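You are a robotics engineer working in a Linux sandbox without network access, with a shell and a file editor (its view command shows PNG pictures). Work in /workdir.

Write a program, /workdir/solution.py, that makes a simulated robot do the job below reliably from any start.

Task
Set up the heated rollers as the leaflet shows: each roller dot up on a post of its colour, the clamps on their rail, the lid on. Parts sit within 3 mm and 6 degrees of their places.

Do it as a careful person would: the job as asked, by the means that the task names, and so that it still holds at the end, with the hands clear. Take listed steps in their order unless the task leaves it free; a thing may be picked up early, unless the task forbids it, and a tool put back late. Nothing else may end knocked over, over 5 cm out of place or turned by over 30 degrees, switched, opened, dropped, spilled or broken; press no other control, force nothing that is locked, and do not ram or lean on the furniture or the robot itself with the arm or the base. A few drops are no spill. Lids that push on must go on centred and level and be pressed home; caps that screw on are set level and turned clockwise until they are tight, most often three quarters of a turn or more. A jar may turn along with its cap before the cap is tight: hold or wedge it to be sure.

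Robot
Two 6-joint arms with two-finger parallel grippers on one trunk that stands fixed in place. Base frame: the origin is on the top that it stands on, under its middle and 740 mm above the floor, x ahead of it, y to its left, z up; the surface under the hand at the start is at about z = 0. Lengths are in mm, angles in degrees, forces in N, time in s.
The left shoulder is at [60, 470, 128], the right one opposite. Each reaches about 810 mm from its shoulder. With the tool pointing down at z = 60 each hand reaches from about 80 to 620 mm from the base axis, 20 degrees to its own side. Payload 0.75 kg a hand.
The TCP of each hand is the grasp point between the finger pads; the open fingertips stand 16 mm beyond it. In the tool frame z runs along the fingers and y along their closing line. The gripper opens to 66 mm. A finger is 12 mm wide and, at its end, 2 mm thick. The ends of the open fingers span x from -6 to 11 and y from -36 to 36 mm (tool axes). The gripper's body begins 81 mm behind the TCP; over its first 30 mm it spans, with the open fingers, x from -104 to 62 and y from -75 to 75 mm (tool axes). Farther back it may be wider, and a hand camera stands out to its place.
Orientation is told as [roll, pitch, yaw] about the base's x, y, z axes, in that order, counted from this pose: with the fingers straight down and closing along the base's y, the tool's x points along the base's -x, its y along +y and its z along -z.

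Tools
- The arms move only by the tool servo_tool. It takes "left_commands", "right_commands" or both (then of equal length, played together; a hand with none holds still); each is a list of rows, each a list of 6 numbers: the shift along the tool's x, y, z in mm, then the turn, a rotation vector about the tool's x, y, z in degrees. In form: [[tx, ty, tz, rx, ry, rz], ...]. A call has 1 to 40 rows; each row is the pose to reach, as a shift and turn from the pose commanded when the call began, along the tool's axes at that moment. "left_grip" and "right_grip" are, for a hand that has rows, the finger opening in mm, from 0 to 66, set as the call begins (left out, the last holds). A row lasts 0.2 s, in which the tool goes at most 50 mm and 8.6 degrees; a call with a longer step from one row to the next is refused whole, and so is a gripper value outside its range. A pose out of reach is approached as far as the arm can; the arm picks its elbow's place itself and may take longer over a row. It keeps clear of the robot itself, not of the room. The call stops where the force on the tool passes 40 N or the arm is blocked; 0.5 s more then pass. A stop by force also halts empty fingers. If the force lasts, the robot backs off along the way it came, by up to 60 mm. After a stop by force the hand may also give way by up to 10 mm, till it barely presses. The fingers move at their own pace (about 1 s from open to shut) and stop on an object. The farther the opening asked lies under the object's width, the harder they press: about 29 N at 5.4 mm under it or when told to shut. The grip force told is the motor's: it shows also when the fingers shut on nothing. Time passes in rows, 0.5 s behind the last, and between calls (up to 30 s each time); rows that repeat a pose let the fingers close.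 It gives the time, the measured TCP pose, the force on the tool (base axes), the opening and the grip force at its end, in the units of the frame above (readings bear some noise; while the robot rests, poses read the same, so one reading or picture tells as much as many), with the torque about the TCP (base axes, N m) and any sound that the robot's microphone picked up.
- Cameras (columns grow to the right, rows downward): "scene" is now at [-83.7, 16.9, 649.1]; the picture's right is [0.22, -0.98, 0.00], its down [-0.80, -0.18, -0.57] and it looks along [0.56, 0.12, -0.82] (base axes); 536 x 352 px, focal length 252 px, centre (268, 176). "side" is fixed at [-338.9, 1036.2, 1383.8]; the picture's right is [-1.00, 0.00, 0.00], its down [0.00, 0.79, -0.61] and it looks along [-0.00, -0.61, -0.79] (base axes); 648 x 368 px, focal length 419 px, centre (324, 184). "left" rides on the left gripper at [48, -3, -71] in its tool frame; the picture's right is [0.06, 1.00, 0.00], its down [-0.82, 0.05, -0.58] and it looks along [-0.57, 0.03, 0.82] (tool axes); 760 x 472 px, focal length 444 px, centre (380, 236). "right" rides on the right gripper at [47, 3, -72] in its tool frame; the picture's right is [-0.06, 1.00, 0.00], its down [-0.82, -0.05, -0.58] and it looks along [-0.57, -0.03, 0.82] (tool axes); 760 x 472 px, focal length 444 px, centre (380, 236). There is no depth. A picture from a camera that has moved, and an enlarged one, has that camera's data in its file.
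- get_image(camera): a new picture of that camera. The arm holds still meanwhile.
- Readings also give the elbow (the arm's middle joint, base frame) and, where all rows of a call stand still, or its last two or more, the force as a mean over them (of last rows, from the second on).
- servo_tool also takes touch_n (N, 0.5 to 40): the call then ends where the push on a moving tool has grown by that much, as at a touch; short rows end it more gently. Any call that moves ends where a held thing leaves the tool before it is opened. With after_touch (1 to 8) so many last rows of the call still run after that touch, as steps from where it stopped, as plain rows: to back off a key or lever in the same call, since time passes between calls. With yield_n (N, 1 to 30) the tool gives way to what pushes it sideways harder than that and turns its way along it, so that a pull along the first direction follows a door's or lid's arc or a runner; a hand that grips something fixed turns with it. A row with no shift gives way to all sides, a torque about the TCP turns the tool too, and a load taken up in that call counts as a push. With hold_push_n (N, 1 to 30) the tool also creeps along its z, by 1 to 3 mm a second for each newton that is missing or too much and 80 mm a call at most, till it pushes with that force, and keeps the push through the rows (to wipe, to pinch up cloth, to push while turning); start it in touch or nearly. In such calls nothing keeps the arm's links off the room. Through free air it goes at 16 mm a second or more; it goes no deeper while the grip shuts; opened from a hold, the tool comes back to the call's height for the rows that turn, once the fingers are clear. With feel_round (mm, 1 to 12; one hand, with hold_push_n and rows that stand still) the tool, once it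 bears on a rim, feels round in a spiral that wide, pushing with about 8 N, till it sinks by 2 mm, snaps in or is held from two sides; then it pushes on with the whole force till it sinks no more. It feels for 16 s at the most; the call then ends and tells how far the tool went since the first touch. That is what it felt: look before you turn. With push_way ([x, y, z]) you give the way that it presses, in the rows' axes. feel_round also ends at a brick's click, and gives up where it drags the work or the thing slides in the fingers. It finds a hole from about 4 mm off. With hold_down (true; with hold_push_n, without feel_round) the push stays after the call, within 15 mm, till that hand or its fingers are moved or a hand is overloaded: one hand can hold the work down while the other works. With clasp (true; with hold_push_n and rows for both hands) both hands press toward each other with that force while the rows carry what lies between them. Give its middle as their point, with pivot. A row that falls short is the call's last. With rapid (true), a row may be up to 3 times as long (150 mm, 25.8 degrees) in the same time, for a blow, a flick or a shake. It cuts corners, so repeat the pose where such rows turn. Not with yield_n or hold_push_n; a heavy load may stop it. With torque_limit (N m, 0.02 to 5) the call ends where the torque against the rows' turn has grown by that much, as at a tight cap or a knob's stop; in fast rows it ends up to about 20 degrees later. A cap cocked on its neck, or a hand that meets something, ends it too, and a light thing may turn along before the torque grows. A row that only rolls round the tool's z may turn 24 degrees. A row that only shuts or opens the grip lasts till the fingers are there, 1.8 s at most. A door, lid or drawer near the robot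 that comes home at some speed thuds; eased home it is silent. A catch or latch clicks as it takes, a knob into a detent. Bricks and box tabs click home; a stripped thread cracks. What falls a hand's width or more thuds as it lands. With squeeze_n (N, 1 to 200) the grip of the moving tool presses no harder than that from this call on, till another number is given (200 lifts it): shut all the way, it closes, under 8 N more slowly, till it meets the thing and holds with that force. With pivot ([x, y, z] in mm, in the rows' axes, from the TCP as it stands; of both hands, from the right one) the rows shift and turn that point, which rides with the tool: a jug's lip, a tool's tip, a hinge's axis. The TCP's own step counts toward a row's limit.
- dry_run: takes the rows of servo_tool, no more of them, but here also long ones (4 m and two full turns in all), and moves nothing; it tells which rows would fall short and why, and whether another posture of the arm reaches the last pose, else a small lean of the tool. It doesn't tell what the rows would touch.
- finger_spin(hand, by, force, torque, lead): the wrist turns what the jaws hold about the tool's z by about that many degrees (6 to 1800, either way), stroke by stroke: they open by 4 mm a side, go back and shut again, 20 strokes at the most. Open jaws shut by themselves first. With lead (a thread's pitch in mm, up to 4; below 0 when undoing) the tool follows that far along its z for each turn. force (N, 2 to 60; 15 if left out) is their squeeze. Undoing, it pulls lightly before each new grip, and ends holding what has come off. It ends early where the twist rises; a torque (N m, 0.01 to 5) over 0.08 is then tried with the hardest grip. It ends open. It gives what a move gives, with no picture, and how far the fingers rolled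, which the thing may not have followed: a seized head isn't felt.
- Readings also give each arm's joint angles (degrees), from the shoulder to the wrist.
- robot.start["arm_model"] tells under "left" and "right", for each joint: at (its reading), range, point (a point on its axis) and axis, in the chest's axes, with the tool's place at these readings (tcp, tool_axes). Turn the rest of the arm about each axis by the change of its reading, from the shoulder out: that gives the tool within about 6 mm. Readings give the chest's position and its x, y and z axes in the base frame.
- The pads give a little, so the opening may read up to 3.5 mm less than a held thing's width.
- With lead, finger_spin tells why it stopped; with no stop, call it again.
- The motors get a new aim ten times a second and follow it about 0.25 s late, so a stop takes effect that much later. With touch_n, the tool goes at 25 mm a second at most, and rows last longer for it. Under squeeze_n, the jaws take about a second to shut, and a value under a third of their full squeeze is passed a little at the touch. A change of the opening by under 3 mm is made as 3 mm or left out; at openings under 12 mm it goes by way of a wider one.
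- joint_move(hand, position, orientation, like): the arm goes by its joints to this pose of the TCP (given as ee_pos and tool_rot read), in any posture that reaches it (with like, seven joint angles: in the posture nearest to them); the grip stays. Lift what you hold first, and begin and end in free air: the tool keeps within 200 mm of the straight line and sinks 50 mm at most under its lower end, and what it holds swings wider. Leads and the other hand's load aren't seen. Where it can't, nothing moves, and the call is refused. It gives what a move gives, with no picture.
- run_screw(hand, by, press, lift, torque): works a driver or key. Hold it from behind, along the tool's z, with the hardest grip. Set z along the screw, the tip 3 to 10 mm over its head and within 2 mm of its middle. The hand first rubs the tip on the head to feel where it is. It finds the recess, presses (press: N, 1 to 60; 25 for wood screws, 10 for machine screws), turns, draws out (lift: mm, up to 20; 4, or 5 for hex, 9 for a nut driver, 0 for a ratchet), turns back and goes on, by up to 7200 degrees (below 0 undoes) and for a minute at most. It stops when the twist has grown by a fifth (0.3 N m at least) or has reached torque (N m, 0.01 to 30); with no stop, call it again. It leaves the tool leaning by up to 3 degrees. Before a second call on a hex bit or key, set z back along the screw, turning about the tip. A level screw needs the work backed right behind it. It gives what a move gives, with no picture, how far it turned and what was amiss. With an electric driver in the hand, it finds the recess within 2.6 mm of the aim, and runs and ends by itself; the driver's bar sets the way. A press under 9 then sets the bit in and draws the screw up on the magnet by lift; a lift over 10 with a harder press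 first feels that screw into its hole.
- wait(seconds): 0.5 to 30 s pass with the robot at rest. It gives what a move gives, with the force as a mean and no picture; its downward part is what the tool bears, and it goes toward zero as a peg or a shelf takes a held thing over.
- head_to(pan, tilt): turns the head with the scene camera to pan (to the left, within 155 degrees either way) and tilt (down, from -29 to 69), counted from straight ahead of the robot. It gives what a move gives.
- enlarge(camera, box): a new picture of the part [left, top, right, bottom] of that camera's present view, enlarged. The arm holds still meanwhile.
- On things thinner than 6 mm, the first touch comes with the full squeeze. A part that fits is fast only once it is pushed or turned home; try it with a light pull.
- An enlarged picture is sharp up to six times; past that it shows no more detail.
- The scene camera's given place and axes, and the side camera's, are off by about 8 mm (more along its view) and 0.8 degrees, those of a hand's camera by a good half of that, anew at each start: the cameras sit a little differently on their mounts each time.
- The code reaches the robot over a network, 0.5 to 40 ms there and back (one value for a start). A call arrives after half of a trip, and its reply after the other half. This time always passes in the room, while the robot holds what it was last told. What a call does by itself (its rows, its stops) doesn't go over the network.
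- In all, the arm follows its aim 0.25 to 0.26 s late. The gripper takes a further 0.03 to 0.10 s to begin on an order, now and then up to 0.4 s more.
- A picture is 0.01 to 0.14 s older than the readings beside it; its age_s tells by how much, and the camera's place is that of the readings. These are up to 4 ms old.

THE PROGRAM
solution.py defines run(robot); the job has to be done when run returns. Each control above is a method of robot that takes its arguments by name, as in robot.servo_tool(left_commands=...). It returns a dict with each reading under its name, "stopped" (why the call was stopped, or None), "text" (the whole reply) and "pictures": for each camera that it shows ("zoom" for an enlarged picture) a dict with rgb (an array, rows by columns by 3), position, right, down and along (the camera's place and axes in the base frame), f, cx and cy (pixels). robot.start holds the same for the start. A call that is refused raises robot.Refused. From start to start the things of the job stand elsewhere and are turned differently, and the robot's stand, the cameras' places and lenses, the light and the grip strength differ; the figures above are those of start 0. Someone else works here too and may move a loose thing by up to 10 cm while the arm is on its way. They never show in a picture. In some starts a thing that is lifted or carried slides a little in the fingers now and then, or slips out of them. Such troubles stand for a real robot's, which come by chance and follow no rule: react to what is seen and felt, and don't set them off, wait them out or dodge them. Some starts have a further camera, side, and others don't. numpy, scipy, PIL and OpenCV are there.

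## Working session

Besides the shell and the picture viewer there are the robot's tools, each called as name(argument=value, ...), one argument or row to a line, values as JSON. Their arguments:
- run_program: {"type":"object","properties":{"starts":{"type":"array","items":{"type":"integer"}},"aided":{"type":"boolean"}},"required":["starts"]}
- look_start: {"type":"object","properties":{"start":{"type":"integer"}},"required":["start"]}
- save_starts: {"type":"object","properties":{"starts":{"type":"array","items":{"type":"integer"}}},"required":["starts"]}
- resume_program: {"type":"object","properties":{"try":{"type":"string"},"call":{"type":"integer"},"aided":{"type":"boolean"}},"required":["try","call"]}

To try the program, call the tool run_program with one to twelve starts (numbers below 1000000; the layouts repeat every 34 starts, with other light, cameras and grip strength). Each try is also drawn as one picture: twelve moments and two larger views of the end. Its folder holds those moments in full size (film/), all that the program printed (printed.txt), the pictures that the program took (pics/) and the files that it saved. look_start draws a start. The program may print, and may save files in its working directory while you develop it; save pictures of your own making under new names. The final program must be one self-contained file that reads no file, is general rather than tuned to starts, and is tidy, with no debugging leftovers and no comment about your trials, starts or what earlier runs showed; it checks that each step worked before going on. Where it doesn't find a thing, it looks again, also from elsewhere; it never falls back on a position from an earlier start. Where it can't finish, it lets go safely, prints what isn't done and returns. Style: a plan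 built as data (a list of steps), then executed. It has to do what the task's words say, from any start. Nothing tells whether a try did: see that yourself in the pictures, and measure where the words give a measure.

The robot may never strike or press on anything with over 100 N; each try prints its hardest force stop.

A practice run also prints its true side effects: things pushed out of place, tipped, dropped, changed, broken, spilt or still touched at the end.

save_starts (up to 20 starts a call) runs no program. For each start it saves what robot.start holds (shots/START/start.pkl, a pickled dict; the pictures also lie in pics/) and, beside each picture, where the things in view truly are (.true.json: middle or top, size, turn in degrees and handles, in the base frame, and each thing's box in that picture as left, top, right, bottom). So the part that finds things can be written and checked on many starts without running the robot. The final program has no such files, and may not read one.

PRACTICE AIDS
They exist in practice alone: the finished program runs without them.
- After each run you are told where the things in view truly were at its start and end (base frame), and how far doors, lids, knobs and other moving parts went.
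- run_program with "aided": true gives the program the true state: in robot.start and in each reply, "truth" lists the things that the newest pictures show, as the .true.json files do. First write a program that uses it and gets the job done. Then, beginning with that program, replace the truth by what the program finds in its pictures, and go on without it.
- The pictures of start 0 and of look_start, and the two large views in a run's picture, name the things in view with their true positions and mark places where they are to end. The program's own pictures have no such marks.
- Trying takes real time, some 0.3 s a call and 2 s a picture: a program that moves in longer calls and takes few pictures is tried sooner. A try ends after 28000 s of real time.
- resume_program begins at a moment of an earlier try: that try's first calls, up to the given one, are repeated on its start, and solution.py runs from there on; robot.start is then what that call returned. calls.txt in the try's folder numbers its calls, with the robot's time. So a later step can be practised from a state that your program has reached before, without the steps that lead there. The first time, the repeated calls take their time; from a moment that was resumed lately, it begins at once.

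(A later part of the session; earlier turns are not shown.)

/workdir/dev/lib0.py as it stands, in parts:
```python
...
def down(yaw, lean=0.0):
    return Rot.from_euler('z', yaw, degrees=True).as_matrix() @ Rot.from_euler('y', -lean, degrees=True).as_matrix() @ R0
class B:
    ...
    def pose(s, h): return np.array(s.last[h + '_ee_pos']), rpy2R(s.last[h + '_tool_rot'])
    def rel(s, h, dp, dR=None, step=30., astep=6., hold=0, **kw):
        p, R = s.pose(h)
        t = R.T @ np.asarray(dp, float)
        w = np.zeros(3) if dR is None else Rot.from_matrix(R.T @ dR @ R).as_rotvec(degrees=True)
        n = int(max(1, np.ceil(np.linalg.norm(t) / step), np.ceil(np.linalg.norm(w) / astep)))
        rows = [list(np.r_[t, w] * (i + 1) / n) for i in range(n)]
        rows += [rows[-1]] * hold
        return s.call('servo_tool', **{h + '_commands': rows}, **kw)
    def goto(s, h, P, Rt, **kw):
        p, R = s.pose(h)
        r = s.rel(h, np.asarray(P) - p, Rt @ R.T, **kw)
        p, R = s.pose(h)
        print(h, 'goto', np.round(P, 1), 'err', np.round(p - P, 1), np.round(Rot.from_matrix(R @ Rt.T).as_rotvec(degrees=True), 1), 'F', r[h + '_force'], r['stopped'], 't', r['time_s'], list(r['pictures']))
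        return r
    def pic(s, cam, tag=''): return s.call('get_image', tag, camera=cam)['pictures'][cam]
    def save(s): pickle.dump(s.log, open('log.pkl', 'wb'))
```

View /workdir/dev/g.png

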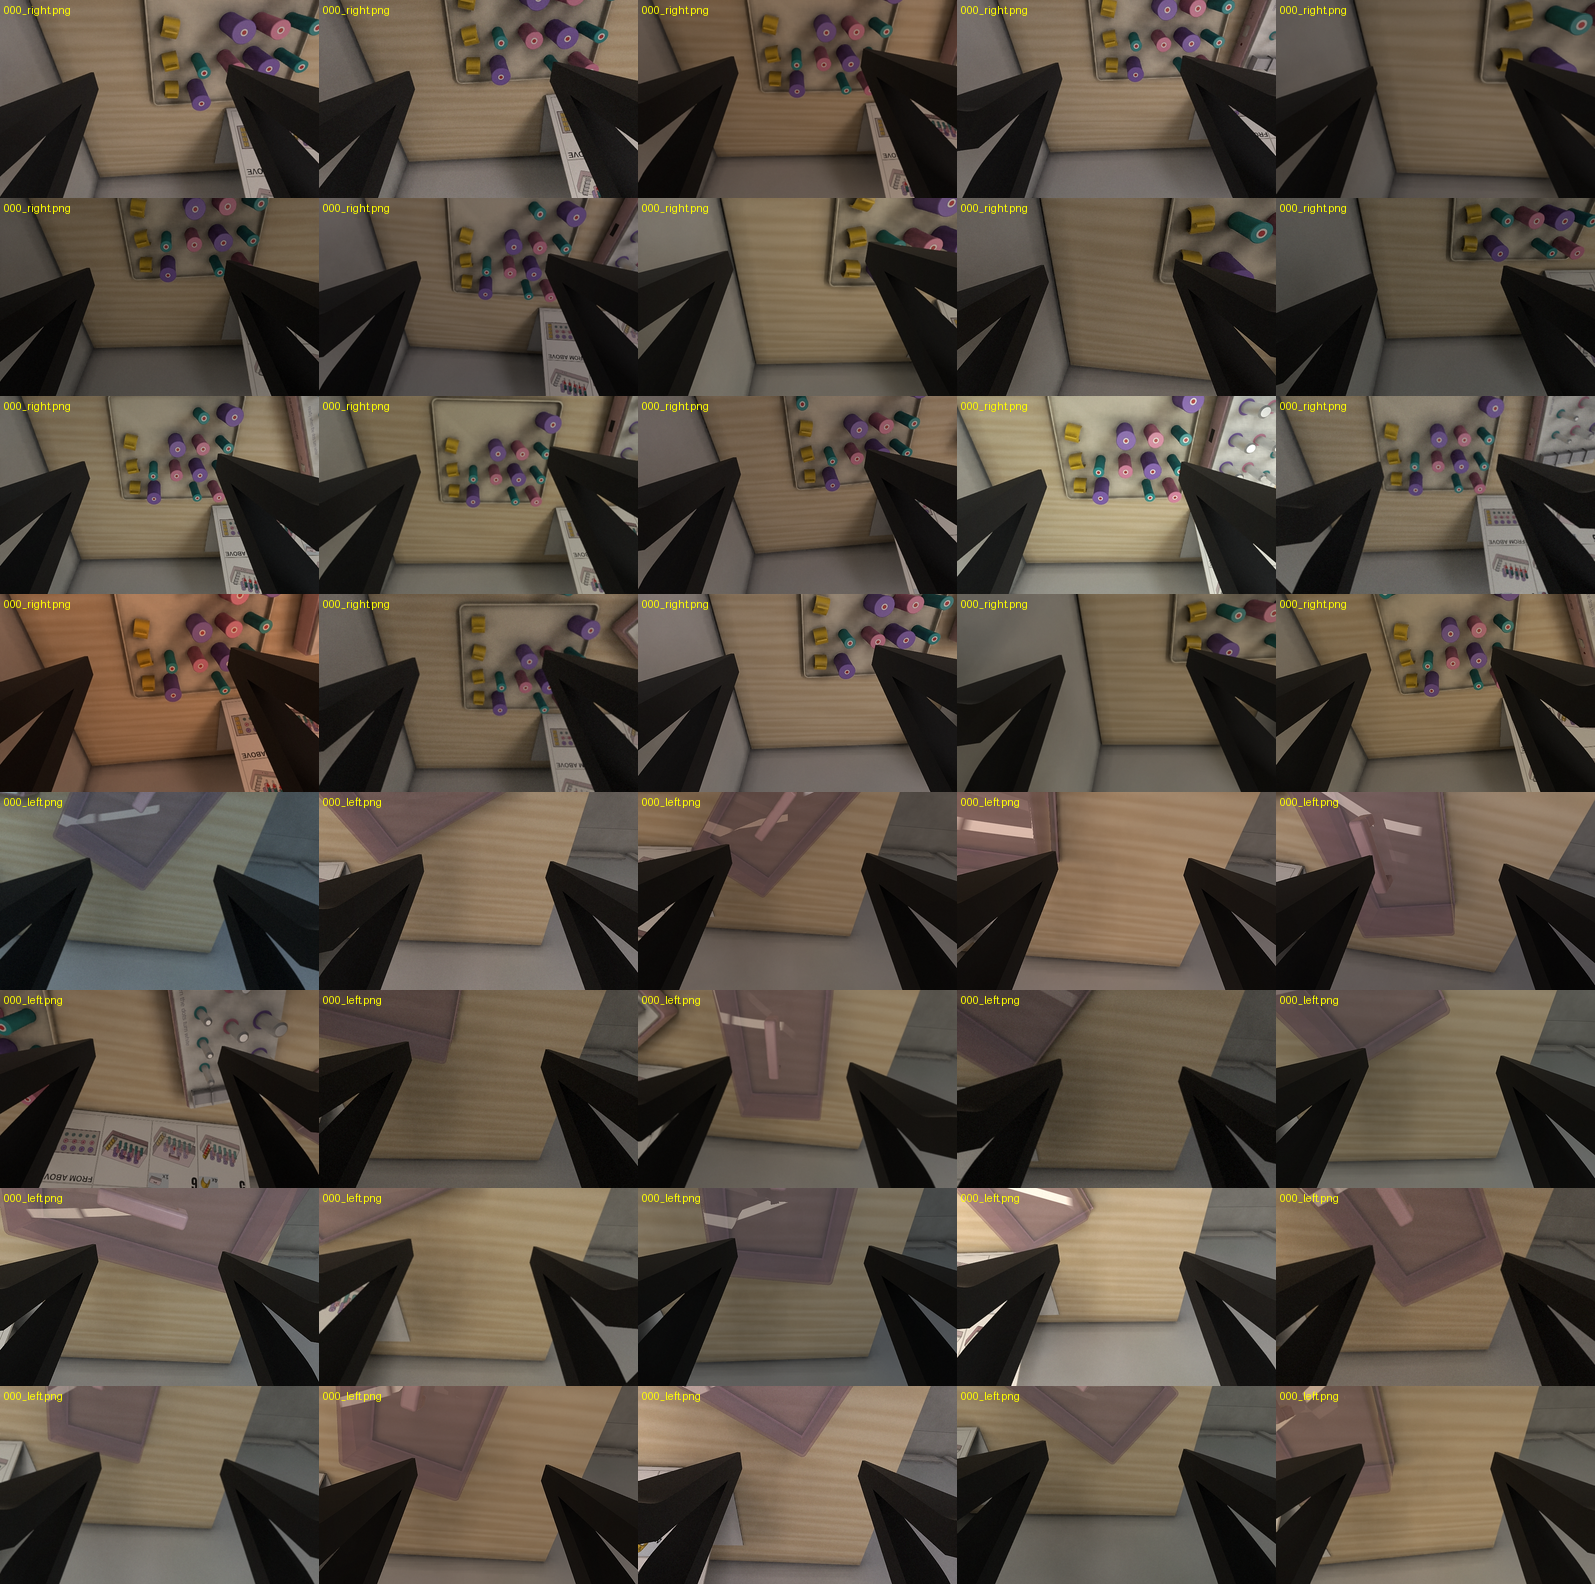

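```bash
cd /workdir; cat > dev/e2.py <<'EOF'
def run(robot):
    b = B(robot)
    b.log.append(dict(robot.start, call=('start','',{})))
    rng = np.random.default_rng(5)
    H = [t for t in robot.start['truth'] if 'heater' in t['name']][0]
    hc = np.array(H['centre'][:2])
    def mv(h,P,R):
        p,R_=b.pose(h); b.rel(h,np.array(P)-p,R@R_.T)
    def views(h, T, n, tag):
        S = np.array([60, 470 if h=='left' else -470])
        k=0
        while k<n:
            az0=np.degrees(np.arctan2(*(T-S)[::-1]))
            yaw=az0+rng.uniform(-100,100); lean=rng.choice([0,0,0,10,20]); z=rng.uniform(170,260)
            d=(z+20)*np.tan(np.radians(20+lean))-47+rng.uniform(-20,20)
            P=np.r_[T-d*np.array([np.cos(np.radians(yaw)),np.sin(np.radians(yaw))])+rng.uniform(-25,25,2),z]
            R=down(yaw,lean); W=P-200*R[:,2]
            if np.linalg.norm(W-np.r_[S,128])>585 or np.linalg.norm(P[:2]-S)<280 or P[0]>400: continue
            mv(h,P,R); b.pic(h,tag); k+=1
            if k%4==0:
                b.rel(h,rng.normal(0,6,3)); b.pic(h,tag)
    b.goto('right',[330,-330,260],down(20))
    for g in (66,50,35,20,8,0,66):
        b.rel('right',[0,0,0],hold=5,right_grip=g); b.pic('right','fing')
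    views('right',np.array([380,-260]),20,'tray')
    mv('right',[330,-300,260],down(30))
    views('right',hc,8,'heat')
    mv('right',[330,-300,260],down(30)); mv('right',[330,-400,260],down(0))
    mv('left',[330,330,260],down(-30))
    for g in (66,35,8,66):
        b.rel('left',[0,0,0],hold=5,left_grip=g); b.pic('left','fing')
    views('left',hc,14,'heat')
    b.save()
EOF
cat dev/lib0.py dev/e2.py > solution.py
```

```text
(no output)
```

run_program(
  starts=[13,15,3],
  aided=true,
)

```text
start 13: the program ran to its end; ended at 153 s after 131 calls; force stops 0; side effects: none; picture: runs/004_start13/film.png
truly, at the start (base frame, mm): roller heater middle [346.0, -47.0, 47.0], turned 180.0 degrees; large purple hair roller middle [281.0, -185.0, 35.0], turned 90.0 degrees; large purple hair roller middle [397.0, -235.0, 35.0], turned 90.0 degrees; large purple hair roller middle [339.0, -285.0, 35.0], turned 90.0 degrees; large purple hair roller middle [455.0, -335.0, 35.0], turned 90.0 degrees; medium pink hair roller middle [455.0, -185.0, 35.0], turned 90.0 degrees; medium pink hair roller middle [339.0, -235.0, 35.0], turned 90.0 degrees; medium pink hair roller middle [397.0, -285.0, 35.0], turned 90.0 degrees; medium pink hair roller middle [178.0, -268.0, 31.0], turned 14.0 degrees; small teal hair roller middle [339.0, -185.0, 35.0], turned 90.0 degrees; small teal hair roller middle [455.0, -235.0, 35.0], turned 90.0 degrees; small teal hair roller middle [176.0, -349.0, 31.0], turned -68.0 degrees; small teal hair roller middle [397.0, -335.0, 35.0], turned 90.0 degrees; small teal hair roller middle [397.0, -185.0, 35.0], turned 90.0 degrees; yellow roller clamp middle [139.0, -329.0, 19.0], turned -167.0 degrees;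 yellow roller clamp middle [339.0, -383.0, 23.0], turned -15.0 degrees
truly, at the end (base frame, mm): roller heater middle [346.0, -47.0, 47.0], turned 180.0 degrees; large purple hair roller middle [281.0, -185.0, 35.0], turned 90.0 degrees; large purple hair roller middle [397.0, -235.0, 35.0], turned 90.0 degrees; large purple hair roller middle [339.0, -285.0, 35.0], turned 90.0 degrees; large purple hair roller middle [455.0, -335.0, 35.0], turned 90.0 degrees; medium pink hair roller middle [455.0, -185.0, 35.0], turned 90.0 degrees; medium pink hair roller middle [339.0, -235.0, 35.0], turned 90.0 degrees; medium pink hair roller middle [397.0, -285.0, 35.0], turned 90.0 degrees; medium pink hair roller middle [178.0, -268.0, 31.0], turned 14.0 degrees; small teal hair roller middle [339.0, -185.0, 35.0], turned 90.0 degrees; small teal hair roller middle [455.0, -235.0, 35.0], turned 90.0 degrees; small teal hair roller middle [176.0, -349.0, 31.0], turned -68.0 degrees; small teal hair roller middle [397.0, -335.0, 35.0], turned 90.0 degrees; small teal hair roller middle [397.0, -185.0, 35.0], turned 90.0 degrees; yellow roller clamp middle [139.0, -329.0, 19.0], turned -167.0 degrees; yellow roller clamp middle [339.0, -383.0, 23.0], turned -15.0 degrees
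right goto [ 330 -330  260] err [-0.8  0.   3.4] [ 0.3 -0.3 -0.4] F [0.0, 0.8, 1.5] None t 1.4 []

start 15: the program ran to its end; ended at 163 s after 131 calls; force stops 0; side effects: none; picture: runs/004_start15/film.png
truly, at the start (base frame, mm): roller heater middle [317.0, 50.0, 47.0], turned 98.0 degrees; large purple hair roller middle [281.0, -185.0, 35.0], turned 90.0 degrees; large purple hair roller middle [397.0, -235.0, 35.0], turned 90.0 degrees; large purple hair roller middle [339.0, -285.0, 35.0], turned 90.0 degrees; large purple hair roller middle [455.0, -335.0, 35.0], turned 90.0 degrees; medium pink hair roller middle [455.0, -185.0, 35.0], turned 90.0 degrees; medium pink hair roller middle [339.0, -235.0, 35.0], turned 90.0 degrees; medium pink hair roller middle [397.0, -285.0, 35.0], turned 90.0 degrees; medium pink hair roller middle [290.0, -234.0, 35.0], turned -21.0 degrees; small teal hair roller middle [339.0, -185.0, 35.0], turned 90.0 degrees; small teal hair roller middle [455.0, -235.0, 35.0], turned 90.0 degrees; small teal hair roller middle [190.0, -362.0, 10.0], turned 136.0 degrees; small teal hair roller middle [397.0, -335.0, 35.0], turned 90.0 degrees; small teal hair roller middle [397.0, -185.0, 35.0], turned 90.0 degrees; yellow roller clamp middle [271.0, -295.0, 23.0], turned -75.0 degrees; yellow roller clamp middle [339.0, -383.0, 23.0], turned -15.0 degrees
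truly, at the end (base frame, mm): roller heater middle [317.0, 50.0, 47.0], turned 98.0 degrees; large purple hair roller middle [281.0, -185.0, 35.0], turned 90.0 degrees; large purple hair roller middle [397.0, -235.0, 35.0], turned 90.0 degrees; large purple hair roller middle [339.0, -285.0, 35.0], turned 90.0 degrees; large purple hair roller middle [455.0, -335.0, 35.0], turned 90.0 degrees; medium pink hair roller middle [455.0, -185.0, 35.0], turned 90.0 degrees; medium pink hair roller middle [339.0, -235.0, 35.0], turned 90.0 degrees; medium pink hair roller middle [397.0, -285.0, 35.0], turned 90.0 degrees; medium pink hair roller middle [290.0, -234.0, 35.0], turned -21.0 degrees; small teal hair roller middle [339.0, -185.0, 35.0], turned 90.0 degrees; small teal hair roller middle [455.0, -235.0, 35.0], turned 90.0 degrees; small teal hair roller middle [190.0, -362.0, 10.0], turned 136.0 degrees; small teal hair roller middle [397.0, -335.0, 35.0], turned 90.0 degrees; small teal hair roller middle [397.0, -185.0, 35.0], turned 90.0 degrees; yellow roller clamp middle [271.0, -295.0, 23.0], turned -75.0 degrees; yellow roller clamp middle [339.0, -383.0, 23.0], turned -15.0 degrees
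right goto [ 330 -330  260] err [-2.4 -2.8 -0.7] [-0.2  0.2 -0.6] F [-2.1, -1.8, -1.5] None t 1.4 []

start 3: the program ran to its end; ended at 150 s after 131 calls; force stops 0; side effects: none; picture: runs/004_start3/film.png
truly, at the start (base frame, mm): roller heater middle [339.0, -35.0, 47.0], turned -3.0 degrees; large purple hair roller middle [281.0, -185.0, 35.0], turned 90.0 degrees; large purple hair roller middle [397.0, -235.0, 35.0], turned 90.0 degrees; large purple hair roller middle [339.0, -285.0, 35.0], turned 90.0 degrees; large purple hair roller middle [455.0, -335.0, 35.0], turned 90.0 degrees; medium pink hair roller middle [455.0, -185.0, 35.0], turned 90.0 degrees; medium pink hair roller middle [339.0, -235.0, 35.0], turned 90.0 degrees; medium pink hair roller middle [397.0, -285.0, 35.0], turned 90.0 degrees; medium pink hair roller middle [187.0, -281.0, 13.0], turned -3.0 degrees; small teal hair roller middle [339.0, -185.0, 35.0], turned 90.0 degrees; small teal hair roller middle [455.0, -235.0, 35.0], turned 90.0 degrees; small teal hair roller middle [201.0, -361.0, 10.0], turned 53.0 degrees; small teal hair roller middle [397.0, -335.0, 35.0], turned 90.0 degrees; small teal hair roller middle [397.0, -185.0, 35.0], turned 90.0 degrees; yellow roller clamp middle [266.0, -251.0, 23.0], turned -105.0 degrees; yellow roller clamp middle [339.0, -383.0, 23.0], turned -15.0 degrees
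truly, at the end (base frame, mm): roller heater middle [339.0, -35.0, 47.0], turned -3.0 degrees; large purple hair roller middle [281.0, -185.0, 35.0], turned 90.0 degrees; large purple hair roller middle [397.0, -235.0, 35.0], turned 90.0 degrees; large purple hair roller middle [339.0, -285.0, 35.0], turned 90.0 degrees; large purple hair roller middle [455.0, -335.0, 35.0], turned 90.0 degrees; medium pink hair roller middle [455.0, -185.0, 35.0], turned 90.0 degrees; medium pink hair roller middle [339.0, -235.0, 35.0], turned 90.0 degrees; medium pink hair roller middle [397.0, -285.0, 35.0], turned 90.0 degrees; medium pink hair roller middle [187.0, -281.0, 13.0], turned -3.0 degrees; small teal hair roller middle [339.0, -185.0, 35.0], turned 90.0 degrees; small teal hair roller middle [455.0, -235.0, 35.0], turned 90.0 degrees; small teal hair roller middle [201.0, -361.0, 10.0], turned 53.0 degrees; small teal hair roller middle [397.0, -335.0, 35.0], turned 90.0 degrees; small teal hair roller middle [397.0, -185.0, 35.0], turned 90.0 degrees; yellow roller clamp middle [266.0, -251.0, 23.0], turned -105.0 degrees; yellow roller clamp middle [339.0, -383.0, 23.0], turned -15.0 degrees
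right goto [ 330 -330  260] err [ 2.8 -1.9  1. ] [-0.   0.1 -0.7] F [2.6, -0.1, 1.7] None t 1.4 []
```

```bash
cd /workdir; cat > dev/u.py <<'EOF'
import pickle, numpy as np, cv2
from scipy.spatial.transform import Rotation as Rot
from scipy.optimize import least_squares
np.set_printoptions(precision=2, suppress=True, linewidth=180)
R0 = np.diag([-1., 1., -1.])
def rpy2R(rpy): return Rot.from_euler('xyz', rpy, degrees=True).as_matrix() @ R0
def camR(p):
    M=np.c_[p['right'],p['down'],p['along']]; U,_,V=np.linalg.svd(M); return U@V
def proj(X,C,R,p):
    q=(np.asarray(X,float)-C)@R
    return np.stack([p['f']*q[...,0]/q[...,2]+p['cx'],p['f']*q[...,1]/q[...,2]+p['cy']],-1)
def load(run): return pickle.load(open(f'/workdir/runs/{run}/log.pkl','rb'))
def save(n,im): cv2.imwrite(f'/workdir/dev/{n}.png',np.ascontiguousarray(np.clip(im,0,255).astype(np.uint8)[...,::-1]))
def grid(ims,cols):
    ims=list(ims)
    while len(ims)%cols: ims.append(np.zeros_like(ims[0]))
    return np.vstack([np.hstack(ims[i:i+cols]) for i in range(0,len(ims),cols)])
def pics(log,tag,cam):
    return [(r,r['pictures'][cam]) for r in log if r['call'][1]==tag and cam in r['pictures']]
EOF
cd dev; python3 -c "
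from u import *
L=load('004_start13')
ims=[p['rgb'] for r,p in pics(L,'fing','right')][:6]
print([r['right_gripper_width'] for r,p in pics(L,'fing','right')])
save('g',cv2.resize(grid(ims,3),None,fx=.7,fy=.7,interpolation=cv2.INTER_AREA))
for run in ['004_start13','004_start15','004_start3']:
    L=load(run)
    for h in ('left','right'):
        r=L[0]; p=r['pictures'][h]; R=rpy2R(r[h+'_tool_rot'])
        print(h,R.T@(p['position']-r[h+'_ee_pos']),(R.T@camR(p)).T.ravel())
"

```

```text
[66.1, 50.1, 35.0, 19.9, 8.1, 0.0, 66.1]
left [ 47.12  -2.62 -71.43] [ 0.06  1.    0.   -0.82  0.05 -0.57 -0.57  0.03  0.82]
right [ 48.12   3.18 -72.1 ] [-0.06  1.   -0.   -0.82 -0.05 -0.58 -0.57 -0.03  0.82]
left [ 47.46  -2.5  -71.31] [ 0.06  1.   -0.   -0.82  0.05 -0.57 -0.57  0.04  0.82]
right [ 48.24   3.17 -72.08] [-0.06  1.   -0.   -0.82 -0.05 -0.57 -0.57 -0.03  0.82]
left [ 47.57  -2.5  -71.  ] [ 0.06  1.    0.   -0.82  0.05 -0.57 -0.57  0.03  0.82]
right [ 48.14   2.69 -71.98] [-0.06  1.   -0.   -0.82 -0.05 -0.57 -0.57 -0.03  0.82]
```

View /workdir/dev/g.png

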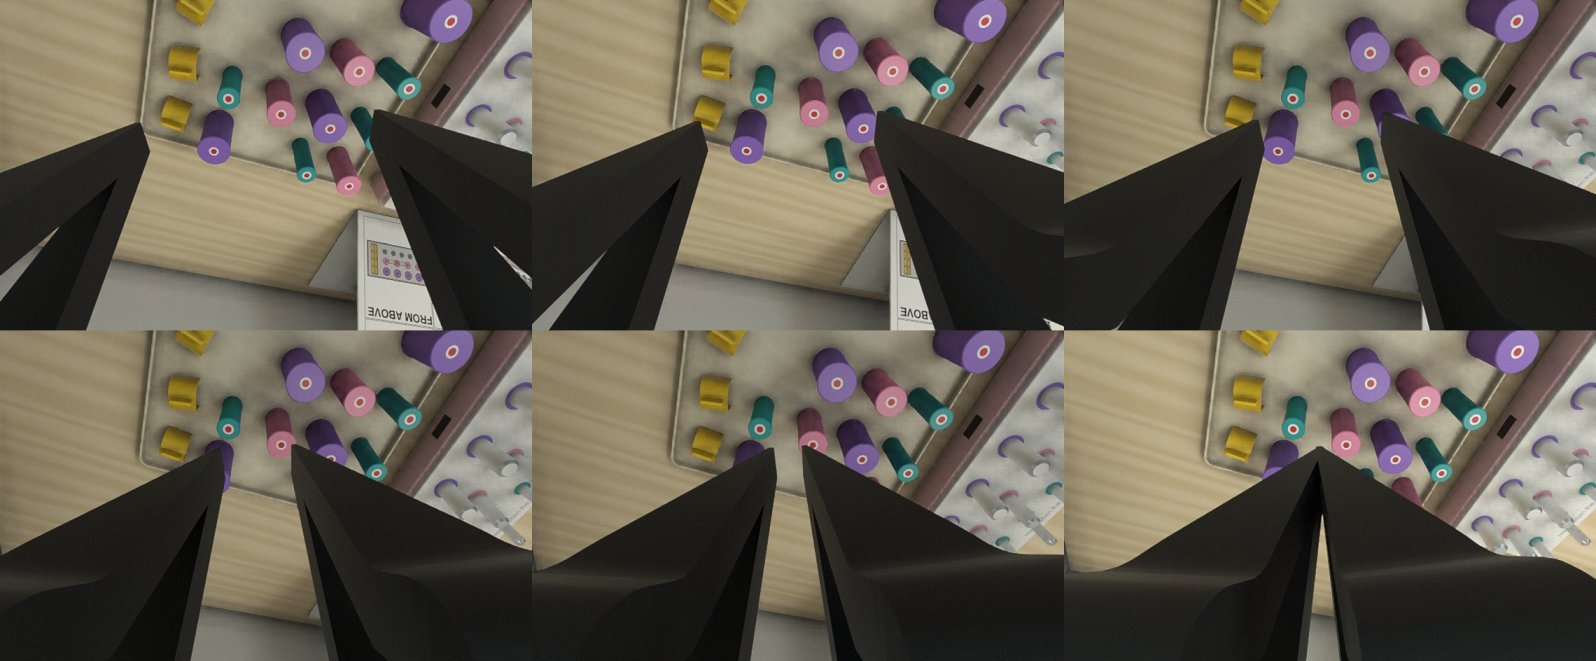

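```bash
cd /workdir/dev; cat > a1.py <<'EOF'
from u import *
from scipy import ndimage as ndi
def dots(rgb):
    f=cv2.GaussianBlur(rgb.astype(np.float32),(0,0),0.7)+6
    G=np.log(f[...,1]); 
    bh=cv2.morphologyEx(G,cv2.MORPH_BLACKHAT,cv2.getStructuringElement(cv2.MORPH_ELLIPSE,(31,31)))
    rg=np.log(f[...,0]/f[...,1]); 
    th=cv2.morphologyEx(rg,cv2.MORPH_TOPHAT,cv2.getStructuringElement(cv2.MORPH_ELLIPSE,(31,31)))
    m=(bh>0.35)&(th>0.35)&(f[...,0]>1.5*f[...,2])
    n,lab,st,ce=cv2.connectedComponentsWithStats(m.astype(np.uint8))
    out=[]
    for i in range(1,n):
        if st[i,4]<6 or st[i,4]>700 or st[i,4]<0.55*st[i,2]*st[i,3] or max(st[i,2:4])>2.5*min(st[i,2:4]): continue
        x,y,w,h=st[i,:4]
        if x<3 or y<3 or x+w>757 or y+h>469: continue
        sl=np.s_[y-2:y+h+2,x-2:x+w+2]; mm=ndi.binary_dilation(lab[sl]==i,iterations=1)
        g=f[...,1][sl]; wt=np.clip(np.percentile(g[mm],90)-g,0,None)*mm
        c=ndi.center_of_mass(wt); out.append([c[1]+x-2+.5,c[0]+y-2+.5])
    return np.array(out).reshape(-1,2)
def pnp(X,uv,C,R,p):
    def res(x): return (proj(X,C+x[:3],Rot.from_rotvec(x[3:]/300).as_matrix()@R,p)-uv).ravel()
    s=least_squares(res,np.zeros(6),loss='soft_l1',f_scale=0.5)
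    cov=np.linalg.inv(s.jac.T@s.jac)*0.15**2
    return C+s.x[:3],Rot.from_rotvec(s.x[3:]/300).as_matrix()@R,res(s.x),np.sqrt(np.diag(cov))
if __name__=='__main__':
  for run in ['004_start13','004_start15','004_start3']:
    L=load(run); data=[]
    X=np.array([t['centre'][:2]+[t['foot_top_z'][1]] for t in L[0]['truth'] if 'hair' in t['name'] and t['tilt']==0 and t['yaw']==90])
    for r,p in pics(L,'tray','right'):
        d=dots(p['rgb']); C,R=np.array(p['position']),camR(p)
        uv=proj(X,C,R,p); best=(0,)
        for i in range(len(X)):
            for j in range(len(d)):
                sh=d[j]-uv[i]
                if np.linalg.norm(sh)>70: continue
                D=np.linalg.norm(uv[:,None]+sh-d[None],axis=2); sc=np.clip(1-D.min(1)/16,0,None).sum()
                if sc>best[0]: best=(sc,D)
        if best[0]<2.5: continue
        D=best[1]; ok=D.min(1)<18; j=D.argmin(1)
        if ok.sum()<5: continue
        C2,R2,e,sd=pnp(X[ok],d[j[ok]],C,R,p)
        D=np.linalg.norm(proj(X,C2,R2,p)[:,None]-d[None],axis=2); ok=D.min(1)<1.5; j=D.argmin(1)
        if ok.sum()<5: continue
        C2,R2,e,sd=pnp(X[ok],d[j[ok]],C,R,p)
        tcp=np.array(r['right_ee_pos']); tcp2=C2+R2@R.T@(tcp-C)
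        if run!='004_start3': print(ok.sum(),'%.2f'%e.std(),'dC',C2-C,'dT',tcp2-tcp,'dR',Rot.from_matrix(R2@R.T).as_rotvec(degrees=True),'q',np.array(r['right_joint angles']).astype(int))
        data.append((r['right_joint angles'],C,R,X[ok],d[j[ok]],r['right_ee_pos'],r['right_tool_rot'],C2,R2,r['right_force']))
    pickle.dump((L[0]['arm_model'],data),open(f'pnp_{run}.pkl','wb'))
    print()
EOF
python3 a1.py
```

```text
8 0.04 dC [-0.86 -0.99 -9.25] dT [-3.7   0.65 -8.06] dR [1.36 1.05 1.79] q [ 29  -2   0  95   0  87 -64]
9 0.02 dC [ 3.23  0.4  -7.72] dT [ 2.06  2.33 -8.6 ] dR [-0.07  0.73  1.7 ] q [ 43 -17   0 121 -10  59  31]
10 0.20 dC [ 0.5  -1.27 -8.51] dT [ 0.09  1.42 -9.4 ] dR [0.58 0.92 2.5 ] q [40 -1  0 86  0 94 59]
9 0.03 dC [ 0.28 -0.38 -7.87] dT [-1.53  2.34 -8.  ] dR [1.05 0.79 1.91] q [31 -1  0 90  0 90  0]
9 0.02 dC [ 0.31 -0.51 -8.21] dT [-1.52  2.43 -8.28] dR [1.12 0.75 2.11] q [31 -1  0 90  0 90  0]
8 0.02 dC [-0.2  -1.15 -9.53] dT [-3.15  0.19 -8.09] dR [1.44 1.12 1.9 ] q [ 26  -1   0  87   0  94 -80]
8 0.02 dC [ 1.52 -1.66 -7.42] dT [ 1.65 -0.26 -8.23] dR [0.53 1.31 2.34] q [ 38   2   0  88   0  88 103]
8 0.05 dC [-0.6  -0.71 -9.06] dT [-3.24  0.84 -7.96] dR [1.27 1.04 1.58] q [ 31   2   0  95   0  81 -62]
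8 0.04 dC [ 1.35 -1.2  -7.23] dT [ 0.7   1.38 -8.25] dR [0.71 1.06 2.22] q [38  0  0 95  0 84 57]
8 0.03 dC [ 1.23 -1.12 -7.28] dT [ 0.53  1.34 -8.31] dR [0.72 1.05 2.05] q [39  0  0 97  0 83 58]
10 0.21 dC [ 4.05 -5.8  -6.64] dT [ 3.93 -4.67 -7.93] dR [-0.37  2.16  1.92] q [ 67  15   0  76 -18  97 116]
10 0.03 dC [ 0.52  0.23 -7.94] dT [-0.53  2.65 -8.48] dR [0.8  0.73 1.71] q [38  0  0 89  0 91 30]
10 0.10 dC [ 0.29 -0.03 -7.26] dT [-1.2   2.79 -7.95] dR [0.87 0.97 2.08] q [36  0  0 90  0 89 26]
10 0.03 dC [ 0.91  0.41 -7.79] dT [-0.52  3.2  -8.2 ] dR [1.   0.79 1.9 ] q [32 -3  0 94  0 89 15]
10 0.03 dC [ 1.79 -0.48 -7.47] dT [ 0.29  2.35 -7.88] dR [1.01 0.82 1.95] q [33 -5  0 97  0 88 15]
8 0.02 dC [ 2.68 -2.2  -7.51] dT [ 2.24 -0.7  -8.71] dR [0.04 1.4  1.73] q [ 47  -1   0 101 -10  78  84]
9 0.03 dC [-0.36  0.24 -8.65] dT [-1.95  2.75 -8.5 ] dR [1.18 0.66 1.51] q [ 30  -2   0 100   0  82  -8]
8 0.03 dC [-0.88  0.78 -9.37] dT [-3.05  2.15 -7.54] dR [1.67 0.4  1.68] q [ 16  -4   0  99  10  85 -90]
10 0.02 dC [ 0.83 -1.41 -7.56] dT [-0.36  1.62 -8.34] dR [0.77 0.93 2.45] q [39 -6  0 92  0 93 36]
10 0.03 dC [ 0.74 -1.62 -6.71] dT [-0.53  1.01 -7.56] dR [0.71 1.01 2.1 ] q [40 -5  0 92  0 92 38]
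9 0.02 dC [-0.52 -0.92 -9.48] dT [-3.21  0.74 -8.34] dR [1.33 0.95 1.75] q [ 28   0   0  90   0  89 -63]
8 0.03 dC [ 0.47 -1.1  -8.1 ] dT [-2.34  1.06 -7.33] dR [1.26 0.9  2.06] q [ 31   0   0  99   0  79 -41]
7 0.02 dC [ 1.31 -1.38 -7.38] dT [ 0.88  1.07 -8.42] dR [0.74 1.02 2.09] q [35  4  0 93  0 83 61]
9 0.03 dC [ 0.93 -0.92 -7.82] dT [-0.37  1.59 -8.58] dR [0.83 0.97 1.77] q [37  3  0 91  0 86 32]
10 0.11 dC [ 0.88 -0.21 -8.19] dT [-0.41  2.67 -8.9 ] dR [0.94 0.93 2.08] q [37  1  0 91  0 88 31]

8 0.02 dC [-4.28  7.5  -8.97] dT [-2.36 10.76 -6.67] dR [ 2.65 -0.34 -1.73] q [ 29  -2   0  94   0  87 -63]
9 0.02 dC [ 2.96  5.21 -4.23] dT [ 3.12  6.24 -3.68] dR [ 3.24  0.32 -1.54] q [ 43 -17   0 121 -11  59  31]
10 0.02 dC [ 1.52  0.11 -6.33] dT [ 1.3   2.92 -7.14] dR [ 3.06 -0.16 -1.34] q [40 -1  0 86  0 95 59]
9 0.22 dC [ 1.6   4.74 -8.04] dT [ 2.65  7.25 -6.56] dR [ 2.99 -0.3  -1.62] q [31 -1  0 90  0 90  0]
9 0.04 dC [ 1.72  4.18 -8.43] dT [ 2.75  6.93 -6.91] dR [ 3.09 -0.32 -1.51] q [31 -1  0 90  0 91  0]
8 0.03 dC [-5.26  6.84 -8.75] dT [-3.3  10.4  -6.64] dR [ 2.62 -0.55 -1.51] q [ 26  -1   0  87   0  94 -81]
7 0.02 dC [-0.86 -3.48 -5.09] dT [-1.56 -0.22 -7.19] dR [ 2.94 -0.35 -1.53] q [ 38   1   0  88   0  88 104]
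6 0.04 dC [-3.99  7.44 -8.85] dT [-1.98 10.69 -6.51] dR [ 2.65 -0.26 -1.91] q [ 31   2   0  94   0  82 -63]
8 0.02 dC [ 1.93  0.22 -6.3 ] dT [ 1.65  2.65 -7.08] dR [ 3.01 -0.24 -1.84] q [38  1  0 95  0 84 57]
10 0.30 dC [ 1.94  0.46 -6.22] dT [ 1.65  3.02 -7.02] dR [ 3.08 -0.2  -1.77] q [39  0  0 97  0 83 58]
11 0.04 dC [-0.98 -3.68 -5.58] dT [-2.61 -1.9  -8.73] dR [ 2.67  0.83 -0.91] q [ 67  15   0  77 -17  97 116]
10 0.23 dC [ 1.88  2.71 -7.73] dT [ 2.18  5.22 -7.38] dR [ 2.98 -0.15 -1.52] q [39  0  0 89  0 92 30]
10 0.30 dC [ 2.44  3.42 -6.69] dT [ 2.71  5.76 -6.28] dR [ 3.01 -0.06 -1.65] q [36 -1  0 91  0 89 27]
10 0.02 dC [ 2.14  4.03 -7.81] dT [ 2.95  6.45 -6.82] dR [ 3.03 -0.34 -1.64] q [32 -3  0 94  0 89 15]
10 0.02 dC [ 2.09  4.09 -7.29] dT [ 2.84  6.49 -6.35] dR [ 3.01 -0.3  -1.64] q [33 -5  0 97  0 88 15]
8 0.02 dC [ 1.32 -1.44 -5.29] dT [ 0.29  0.72 -7.26] dR [ 3.08  0.07 -1.54] q [ 46  -1   0 100 -10  78  83]
9 0.03 dC [ 1.09  5.48 -8.5 ] dT [ 2.52  7.81 -6.78] dR [ 2.94 -0.39 -1.89] q [ 30  -2   0 100   0  82  -7]
8 0.03 dC [-4.84  7.58 -6.22] dT [-1.69 10.58 -3.88] dR [ 2.41 -0.91 -2.07] q [ 16  -3   0  98  10  85 -90]
10 0.02 dC [ 2.17  2.65 -6.85] dT [ 2.22  5.23 -6.83] dR [ 3.01 -0.06 -1.4 ] q [39 -6  0 93  0 93 37]
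10 0.02 dC [ 1.7   2.71 -7.07] dT [ 1.7   5.26 -7.1 ] dR [ 3.01 -0.02 -1.44] q [40 -4  0 92  0 92 38]
9 0.03 dC [-4.3   7.15 -8.51] dT [-2.31 10.36 -6.18] dR [ 2.65 -0.42 -1.69] q [ 27   0   0  90   0  89 -63]
7 0.02 dC [-2.11  7.53 -8.69] dT [-0.14 10.23 -6.37] dR [ 2.72 -0.3  -1.95] q [ 32   0   0  99   0  78 -41]
7 0.02 dC [ 2.26 -0.81 -6.24] dT [ 2.12  1.76 -7.14] dR [ 3.03 -0.46 -1.79] q [34  3  0 93  0 83 61]
9 0.07 dC [ 2.13  2.58 -7.53] dT [ 2.38  4.95 -7.31] dR [ 3.02 -0.16 -1.78] q [37  3  0 91  0 86 32]
10 0.11 dC [ 2.26  2.52 -7.4 ] dT [ 2.55  5.01 -7.12] dR [ 3.06 -0.17 -1.67] q [37  1  0 90  0 88 31]
```

```bash
cd /workdir/dev; cat > a2.py <<'EOF'
from u import *
IDX=[0,1,3,4,5,6]
def fk(m,q):
    P=[np.array(m['point'][i])+[0,0,128] for i in IDX]; A=[np.array(m['axis'][i])/np.linalg.norm(m['axis'][i]) for i in IDX]
    R=np.eye(3); t=np.zeros(3); Ps=[];As=[]
    for k,i in enumerate(IDX):
        Ps.append(R@P[k]+t); As.append(R@A[k])
        Rk=Rot.from_rotvec(A[k]*np.radians(q[i]-m['at'][i])).as_matrix()
        t=t+R@(P[k]-Rk@P[k]); R=R@Rk
    return np.array(Ps),np.array(As),R@(np.array(m['tcp'])+[0,0,128])+t,R@np.array(m['tool_axes']).T
def torques(Ps,As,tcp):
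    coms=[((Ps[1]+Ps[2])/2,0.8,1),((Ps[2]+Ps[3])/2,0.32,2),((Ps[3]+Ps[4])/2,0.41,3),(Ps[4]+0.45*(tcp-Ps[4]),0.75,5)]
    return np.array([sum(np.cross(c-Ps[j],[0,0,-9.81e-3*m])@As[j] for c,m,l in coms if l>=j) for j in range(6)])
if __name__=='__main__':
  for run in ['004_start13','004_start15','004_start3']:
    m,data=pickle.load(open(f'pnp_{run}.pkl','rb')); m=m['right']
    rows=[];ys=[]
    for q,C,R,X,uv,tcp,rpy,C2,R2,F in data:
        Ps,As,t,Rt=fk(m,q); tau=torques(Ps,As,t)
        J=np.vstack([np.cross(As,C-Ps).T*np.pi/180,As.T])
        M=np.zeros((6,6)); M[:3,:3]=Rt; M[3:,3:]=Rt
        rows.append(np.c_[J,M,(J*tau)[:,1:5],np.eye(6)]); ys.append(np.r_[C2-C,Rot.from_matrix(R2@R.T).as_rotvec(degrees=True)])
    print('fk err',t-tcp,tau)
    W=np.array([1,1,1,4,4,4.])/0.3
    A=np.array(rows); y=np.array(ys)
    for name,pr in [('off+mount',[3]*6+[4]*3+[.6]*3+[1e-6]*4+[1e-6]*6),('+flex',[3]*6+[4]*3+[.6]*3+[1]*4+[1e-6]*6),('+base',[3]*6+[4]*3+[.6]*3+[1]*4+[5]*3+[1]*3)]:
        AA=np.vstack([(A*W[None,:,None]).reshape(-1,A.shape[2]),np.diag(1/np.array(pr))]); yy=np.r_[(y*W).ravel(),np.zeros(len(pr))]
        x=np.linalg.lstsq(AA,yy,rcond=None)[0]; e=y-A@x
        print(name,'rms',e.std(0),'\n  off',x[:6],'mount',x[6:12],'flex',x[12:16],'base',x[16:])
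    if run=='004_start15': print(e)
EOF
python3 a2.py
```

```text
fk err [ 0.02 -0.17  0.25] [ 0.    4.78  3.51  0.   -0.01 -0.  ]
off+mount rms [0.41 0.56 0.47 0.07 0.08 0.23] 
  off [-0.72  0.04 -0.09  1.44  0.44 -2.66] mount [-0.86  2.16  8.74  0.08 -0.26 -0.11] flex [-0.  0.  0. -0.] base [ 0. -0.  0.  0.  0.  0.]
+flex rms [0.4  0.56 0.44 0.06 0.08 0.23] 
  off [-0.73  0.34 -0.39  1.44  0.4  -2.66] mount [-0.83  2.17  8.51  0.09 -0.28 -0.12] flex [-0.07  0.1   0.18 -0.43] base [ 0. -0.  0.  0.  0.  0.]
+base rms [0.4  0.44 0.45 0.04 0.06 0.22] 
  off [-0.11 -0.23 -1.02  1.26 -0.13 -2.27] mount [-0.68  2.82 10.16  0.13 -0.35 -0.17] flex [ 0.    0.36 -0.43  0.06] base [ 2.4  -2.85  1.95 -0.12  0.57 -0.29]
fk err [0.15 0.07 0.57] [ 0.    4.78  3.51  0.   -0.01  0.  ]
off+mount rms [0.58 0.54 0.76 0.08 0.05 0.05] 
  off [-0.22 -1.02  1.47  2.1  -2.29  1.32] mount [-5.09 -0.87  5.41 -0.22  0.01  0.04] flex [ 0. -0.  0. -0.] base [-0. -0. -0.  0. -0. -0.]
+flex rms [0.56 0.53 0.36 0.1  0.07 0.05] 
  off [-0.22 -1.55  5.95  2.08 -2.17  1.33] mount [-5.18 -0.86  6.1  -0.24  0.01  0.04] flex [ 0.11 -1.3   0.85  1.08] base [-0. -0. -0.  0. -0. -0.]
+base rms [0.19 0.2  0.29 0.04 0.05 0.05] 
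  off [-0.47  0.16 -0.09  1.96 -1.77  0.55] mount [-6.   -0.5   6.95 -0.24  0.06  0.02] flex [ 0.02 -0.03 -0.1  -0.02] base [-6.98 -2.47  0.64  0.22 -0.08 -0.55]
[[-0.18  0.12  0.08 -0.04  0.   -0.06]
 [ 0.17  0.09 -0.44  0.03  0.12  0.06]
 [-0.28 -0.05 -0.26  0.01 -0.02  0.06]
 [-0.01 -0.21  0.17  0.04  0.02 -0.05]
 [ 0.16 -0.7  -0.13  0.15  0.02  0.06]
 [-0.13  0.05  0.15  0.04 -0.01 -0.03]
 [ 0.04  0.14 -0.1  -0.03  0.03  0.07]
 [ 0.32  0.11  0.3  -0.02  0.01 -0.07]
 [-0.04  0.05  0.1  -0.02 -0.   -0.02]
 [ 0.06  0.16  0.05  0.04 -0.    0.05]
 [-0.14 -0.2  -0.6  -0.07 -0.01  0.09]
 [-0.09 -0.25 -0.39 -0.06 -0.08  0.01]
 [ 0.19  0.26  0.52 -0.02  0.11 -0.07]
 [ 0.02  0.19 -0.18  0.03 -0.03 -0.02]
 [ 0.05  0.15  0.28  0.01  0.01  0.01]
 [ 0.02  0.03 -0.39 -0.01  0.    0.01]
 [ 0.13 -0.12 -0.02  0.03 -0.04 -0.03]
 [-0.01  0.08  0.38  0.02 -0.07 -0.07]
 [ 0.17  0.15 -0.1  -0.04  0.06  0.05]
 [-0.23  0.18 -0.29 -0.04  0.03  0.04]
 [-0.62 -0.14  0.54 -0.02 -0.   -0.07]
 [ 0.1   0.12  0.32 -0.05 -0.06 -0.02]
 [ 0.2  -0.04  0.12  0.02 -0.05  0.05]
 [-0.03 -0.   -0.09  0.   -0.01 -0.04]
 [ 0.1  -0.16 -0.    0.03 -0.01 -0.  ]]
fk err [ 0.12  0.17 -0.1 ] [ 0.    4.81  3.51  0.   -0.01  0.  ]
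off+mount rms [0.28 0.3  0.79 0.12 0.07 0.07] 
  off [-0.42  0.22  0.17  1.2   0.03 -1.2 ] mount [-0.1  -2.46 -5.31  0.03 -0.04 -0.01] flex [ 0. -0. -0.  0.] base [-0. -0.  0.  0. -0. -0.]
+flex rms [0.33 0.33 0.67 0.1  0.07 0.07] 
  off [-0.42 -0.18  3.23  1.2   0.02 -1.19] mount [-0.1  -2.5  -5.24  0.03 -0.   -0.01] flex [ 0.08 -0.87 -0.86  0.89] base [-0. -0. -0.  0. -0. -0.]
+base rms [0.29 0.26 0.66 0.08 0.06 0.08] 
  off [-0.15  0.17  0.83  1.19  0.31 -1.62] mount [-0.19 -1.65 -4.21  0.01  0.06 -0.07] flex [ 0.07 -0.23 -0.22  0.57] base [ 0.5  -1.82  1.92  0.27 -0.42 -0.76]
```

```bash
cd /workdir/dev; cat > a3.py <<'EOF'
from a2 import *
def design(m,q,C):
    Ps,As,t,Rt=fk(m,q)
    J=np.vstack([np.cross(As,C-Ps).T*np.pi/180,As.T])
    M=np.zeros((6,6)); M[:3,:3]=Rt; M[3:,3:]=Rt
    return np.c_[J,M,np.eye(6)]
def calib(run):
    m,data=pickle.load(open(f'pnp_{run}.pkl','rb')); m=m['right']
    A=np.array([design(m,d[0],d[1]) for d in data]); y=np.array([np.r_[d[7]-d[1],Rot.from_matrix(d[8]@d[2].T).as_rotvec(degrees=True)] for d in data])
    W=np.array([1,1,1,4,4,4.])/0.3; pr=[3]*6+[4]*3+[.6]*3+[5]*3+[1]*3
    x=np.linalg.lstsq(np.vstack([(A*W[None,:,None]).reshape(-1,18),np.diag(1/np.array(pr))]),np.r_[(y*W).ravel(),np.zeros(18)],rcond=None)[0]
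    def f(r,p):
        C=np.array(p['position']); e=design(m,r['right_joint angles'],C)@x
        return C+e[:3],Rot.from_rotvec(e[3:],degrees=True).as_matrix()@camR(p)
    return f
def rectify(p,C,R,org,ex,ey,xs,ys):
    X=org+xs[None,:,None]*ex+ys[:,None,None]*ey
    uv=proj(X,C,R,p).astype(np.float32)-.5
    return cv2.remap(p['rgb'],uv[...,0],uv[...,1],cv2.INTER_CUBIC)
if __name__=='__main__':
    run='004_start13'; L=load(run); f=calib(run)
    ps=pics(L,'heat','right')
    save('g',grid([p['rgb'] for r,p in ps[:4]],2))
EOF
python3 a3.py
```

```text
(no output)
```

View /workdir/dev/g.png

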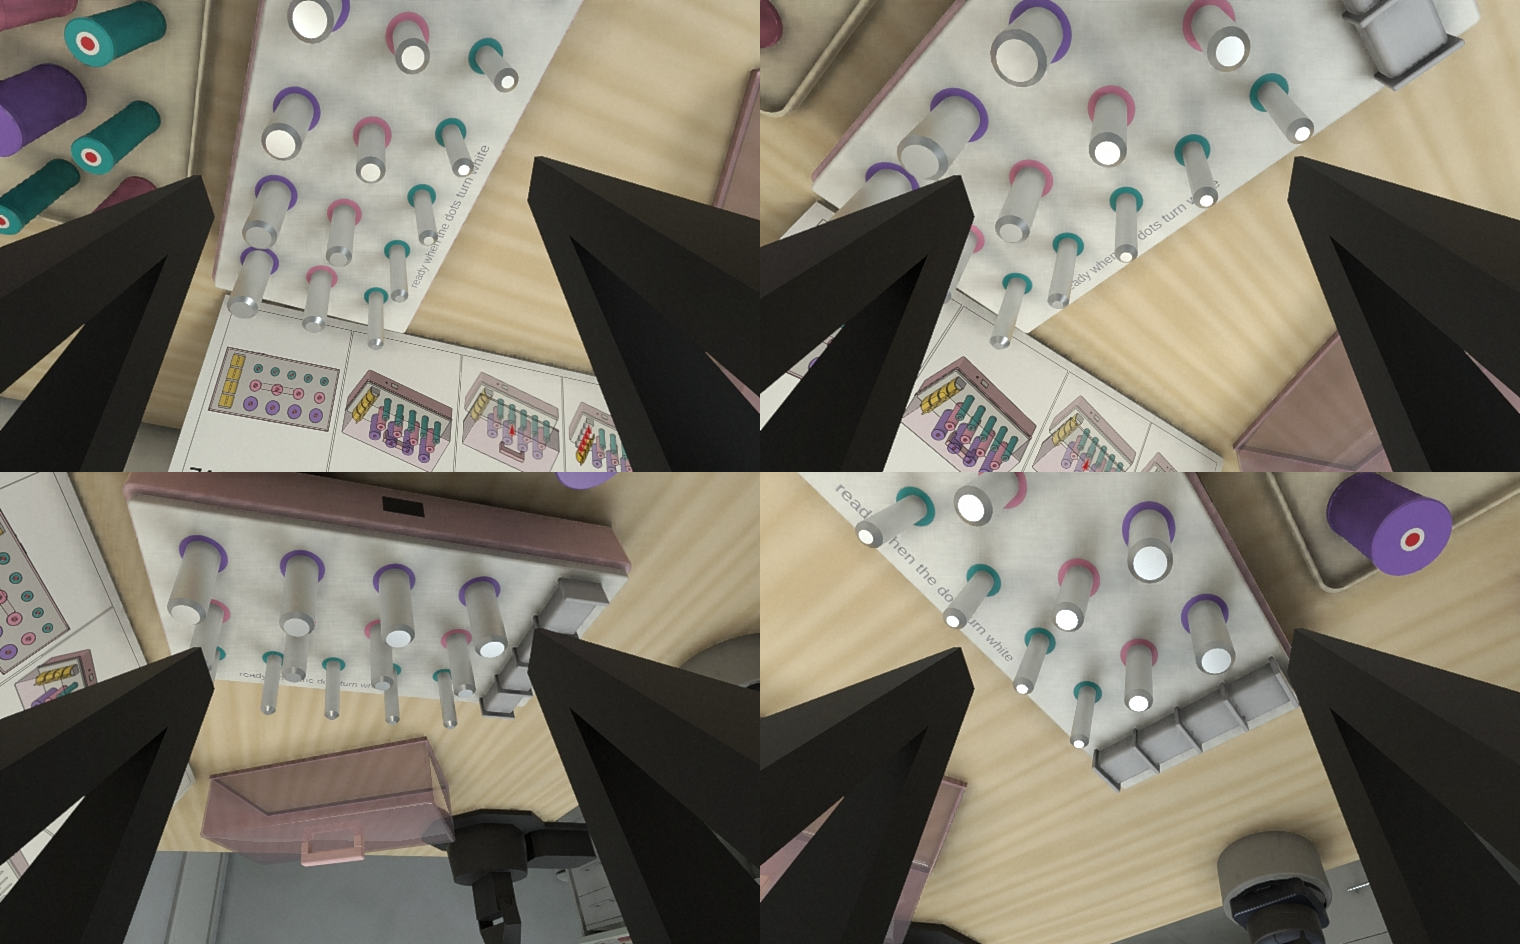

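```bash
cd /workdir/dev; cat > a4.py <<'EOF'
from a3 import *
run='004_start13'; L=load(run); f=calib(run)
ps=[(p,)+f(r,p) for r,p in pics(L,'heat','right')]
ex,ey=np.array([-1,0,0.]),np.array([0,-1,0.])
xs=np.arange(-150,150.1,.5); ys=np.arange(-80,80.1,.5)
best=[]
for h in np.arange(36,56,1.):
    ims=np.array([rectify(p,C,R,np.array([346,-47,h]),ex,ey,xs,ys) for p,C,R in ps]).astype(float)
    ch=np.log(ims[...,0]+8)-np.log(ims[...,1]+8); ok=ims.sum(-1)>150
    ch=np.where(ok,ch,0); s=(ch.sum(0)**2-(ch**2).sum(0))[20:-20,20:-20].sum()
    best.append((s,h))
print([(int(s),h) for s,h in best]); h=max(best)[1]
xs=np.arange(-150,150.1,.2); ys=np.arange(80,-80.1,-.2)
ims=np.array([rectify(p,C,R,np.array([346,-47,h]),ex,ey,xs,ys) for p,C,R in ps]).astype(float)
ims[ims.sum(-1)<150]=np.nan
im=np.nan_to_num(np.nanmedian(ims,0)).astype(np.uint8)
for x in range(-140,141,20): cv2.line(im,(int((x+150)*5),0),(int((x+150)*5),800),(255,255,0),1); cv2.putText(im,str(x),(int((x+150)*5)+2,12),0,.45,(255,255,0))
for y in range(-60,61,20): cv2.line(im,(0,int((80-y)*5)),(1500,int((80-y)*5)),(255,255,0),1); cv2.putText(im,str(y),(2,int((80-y)*5)-2),0,.45,(255,255,0))
save('g',im)
EOF
python3 a4.py 2>/dev/null
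```

```text
[(26343, np.float64(36.0)), (26926, np.float64(37.0)), (27646, np.float64(38.0)), (28475, np.float64(39.0)), (29356, np.float64(40.0)), (30381, np.float64(41.0)), (31643, np.float64(42.0)), (33291, np.float64(43.0)), (35396, np.float64(44.0)), (37946, np.float64(45.0)), (40739, np.float64(46.0)), (43309, np.float64(47.0)), (45024, np.float64(48.0)), (45337, np.float64(49.0)), (44088, np.float64(50.0)), (41533, np.float64(51.0)), (38353, np.float64(52.0)), (35092, np.float64(53.0)), (32133, np.float64(54.0)), (29615, np.float64(55.0))]
```

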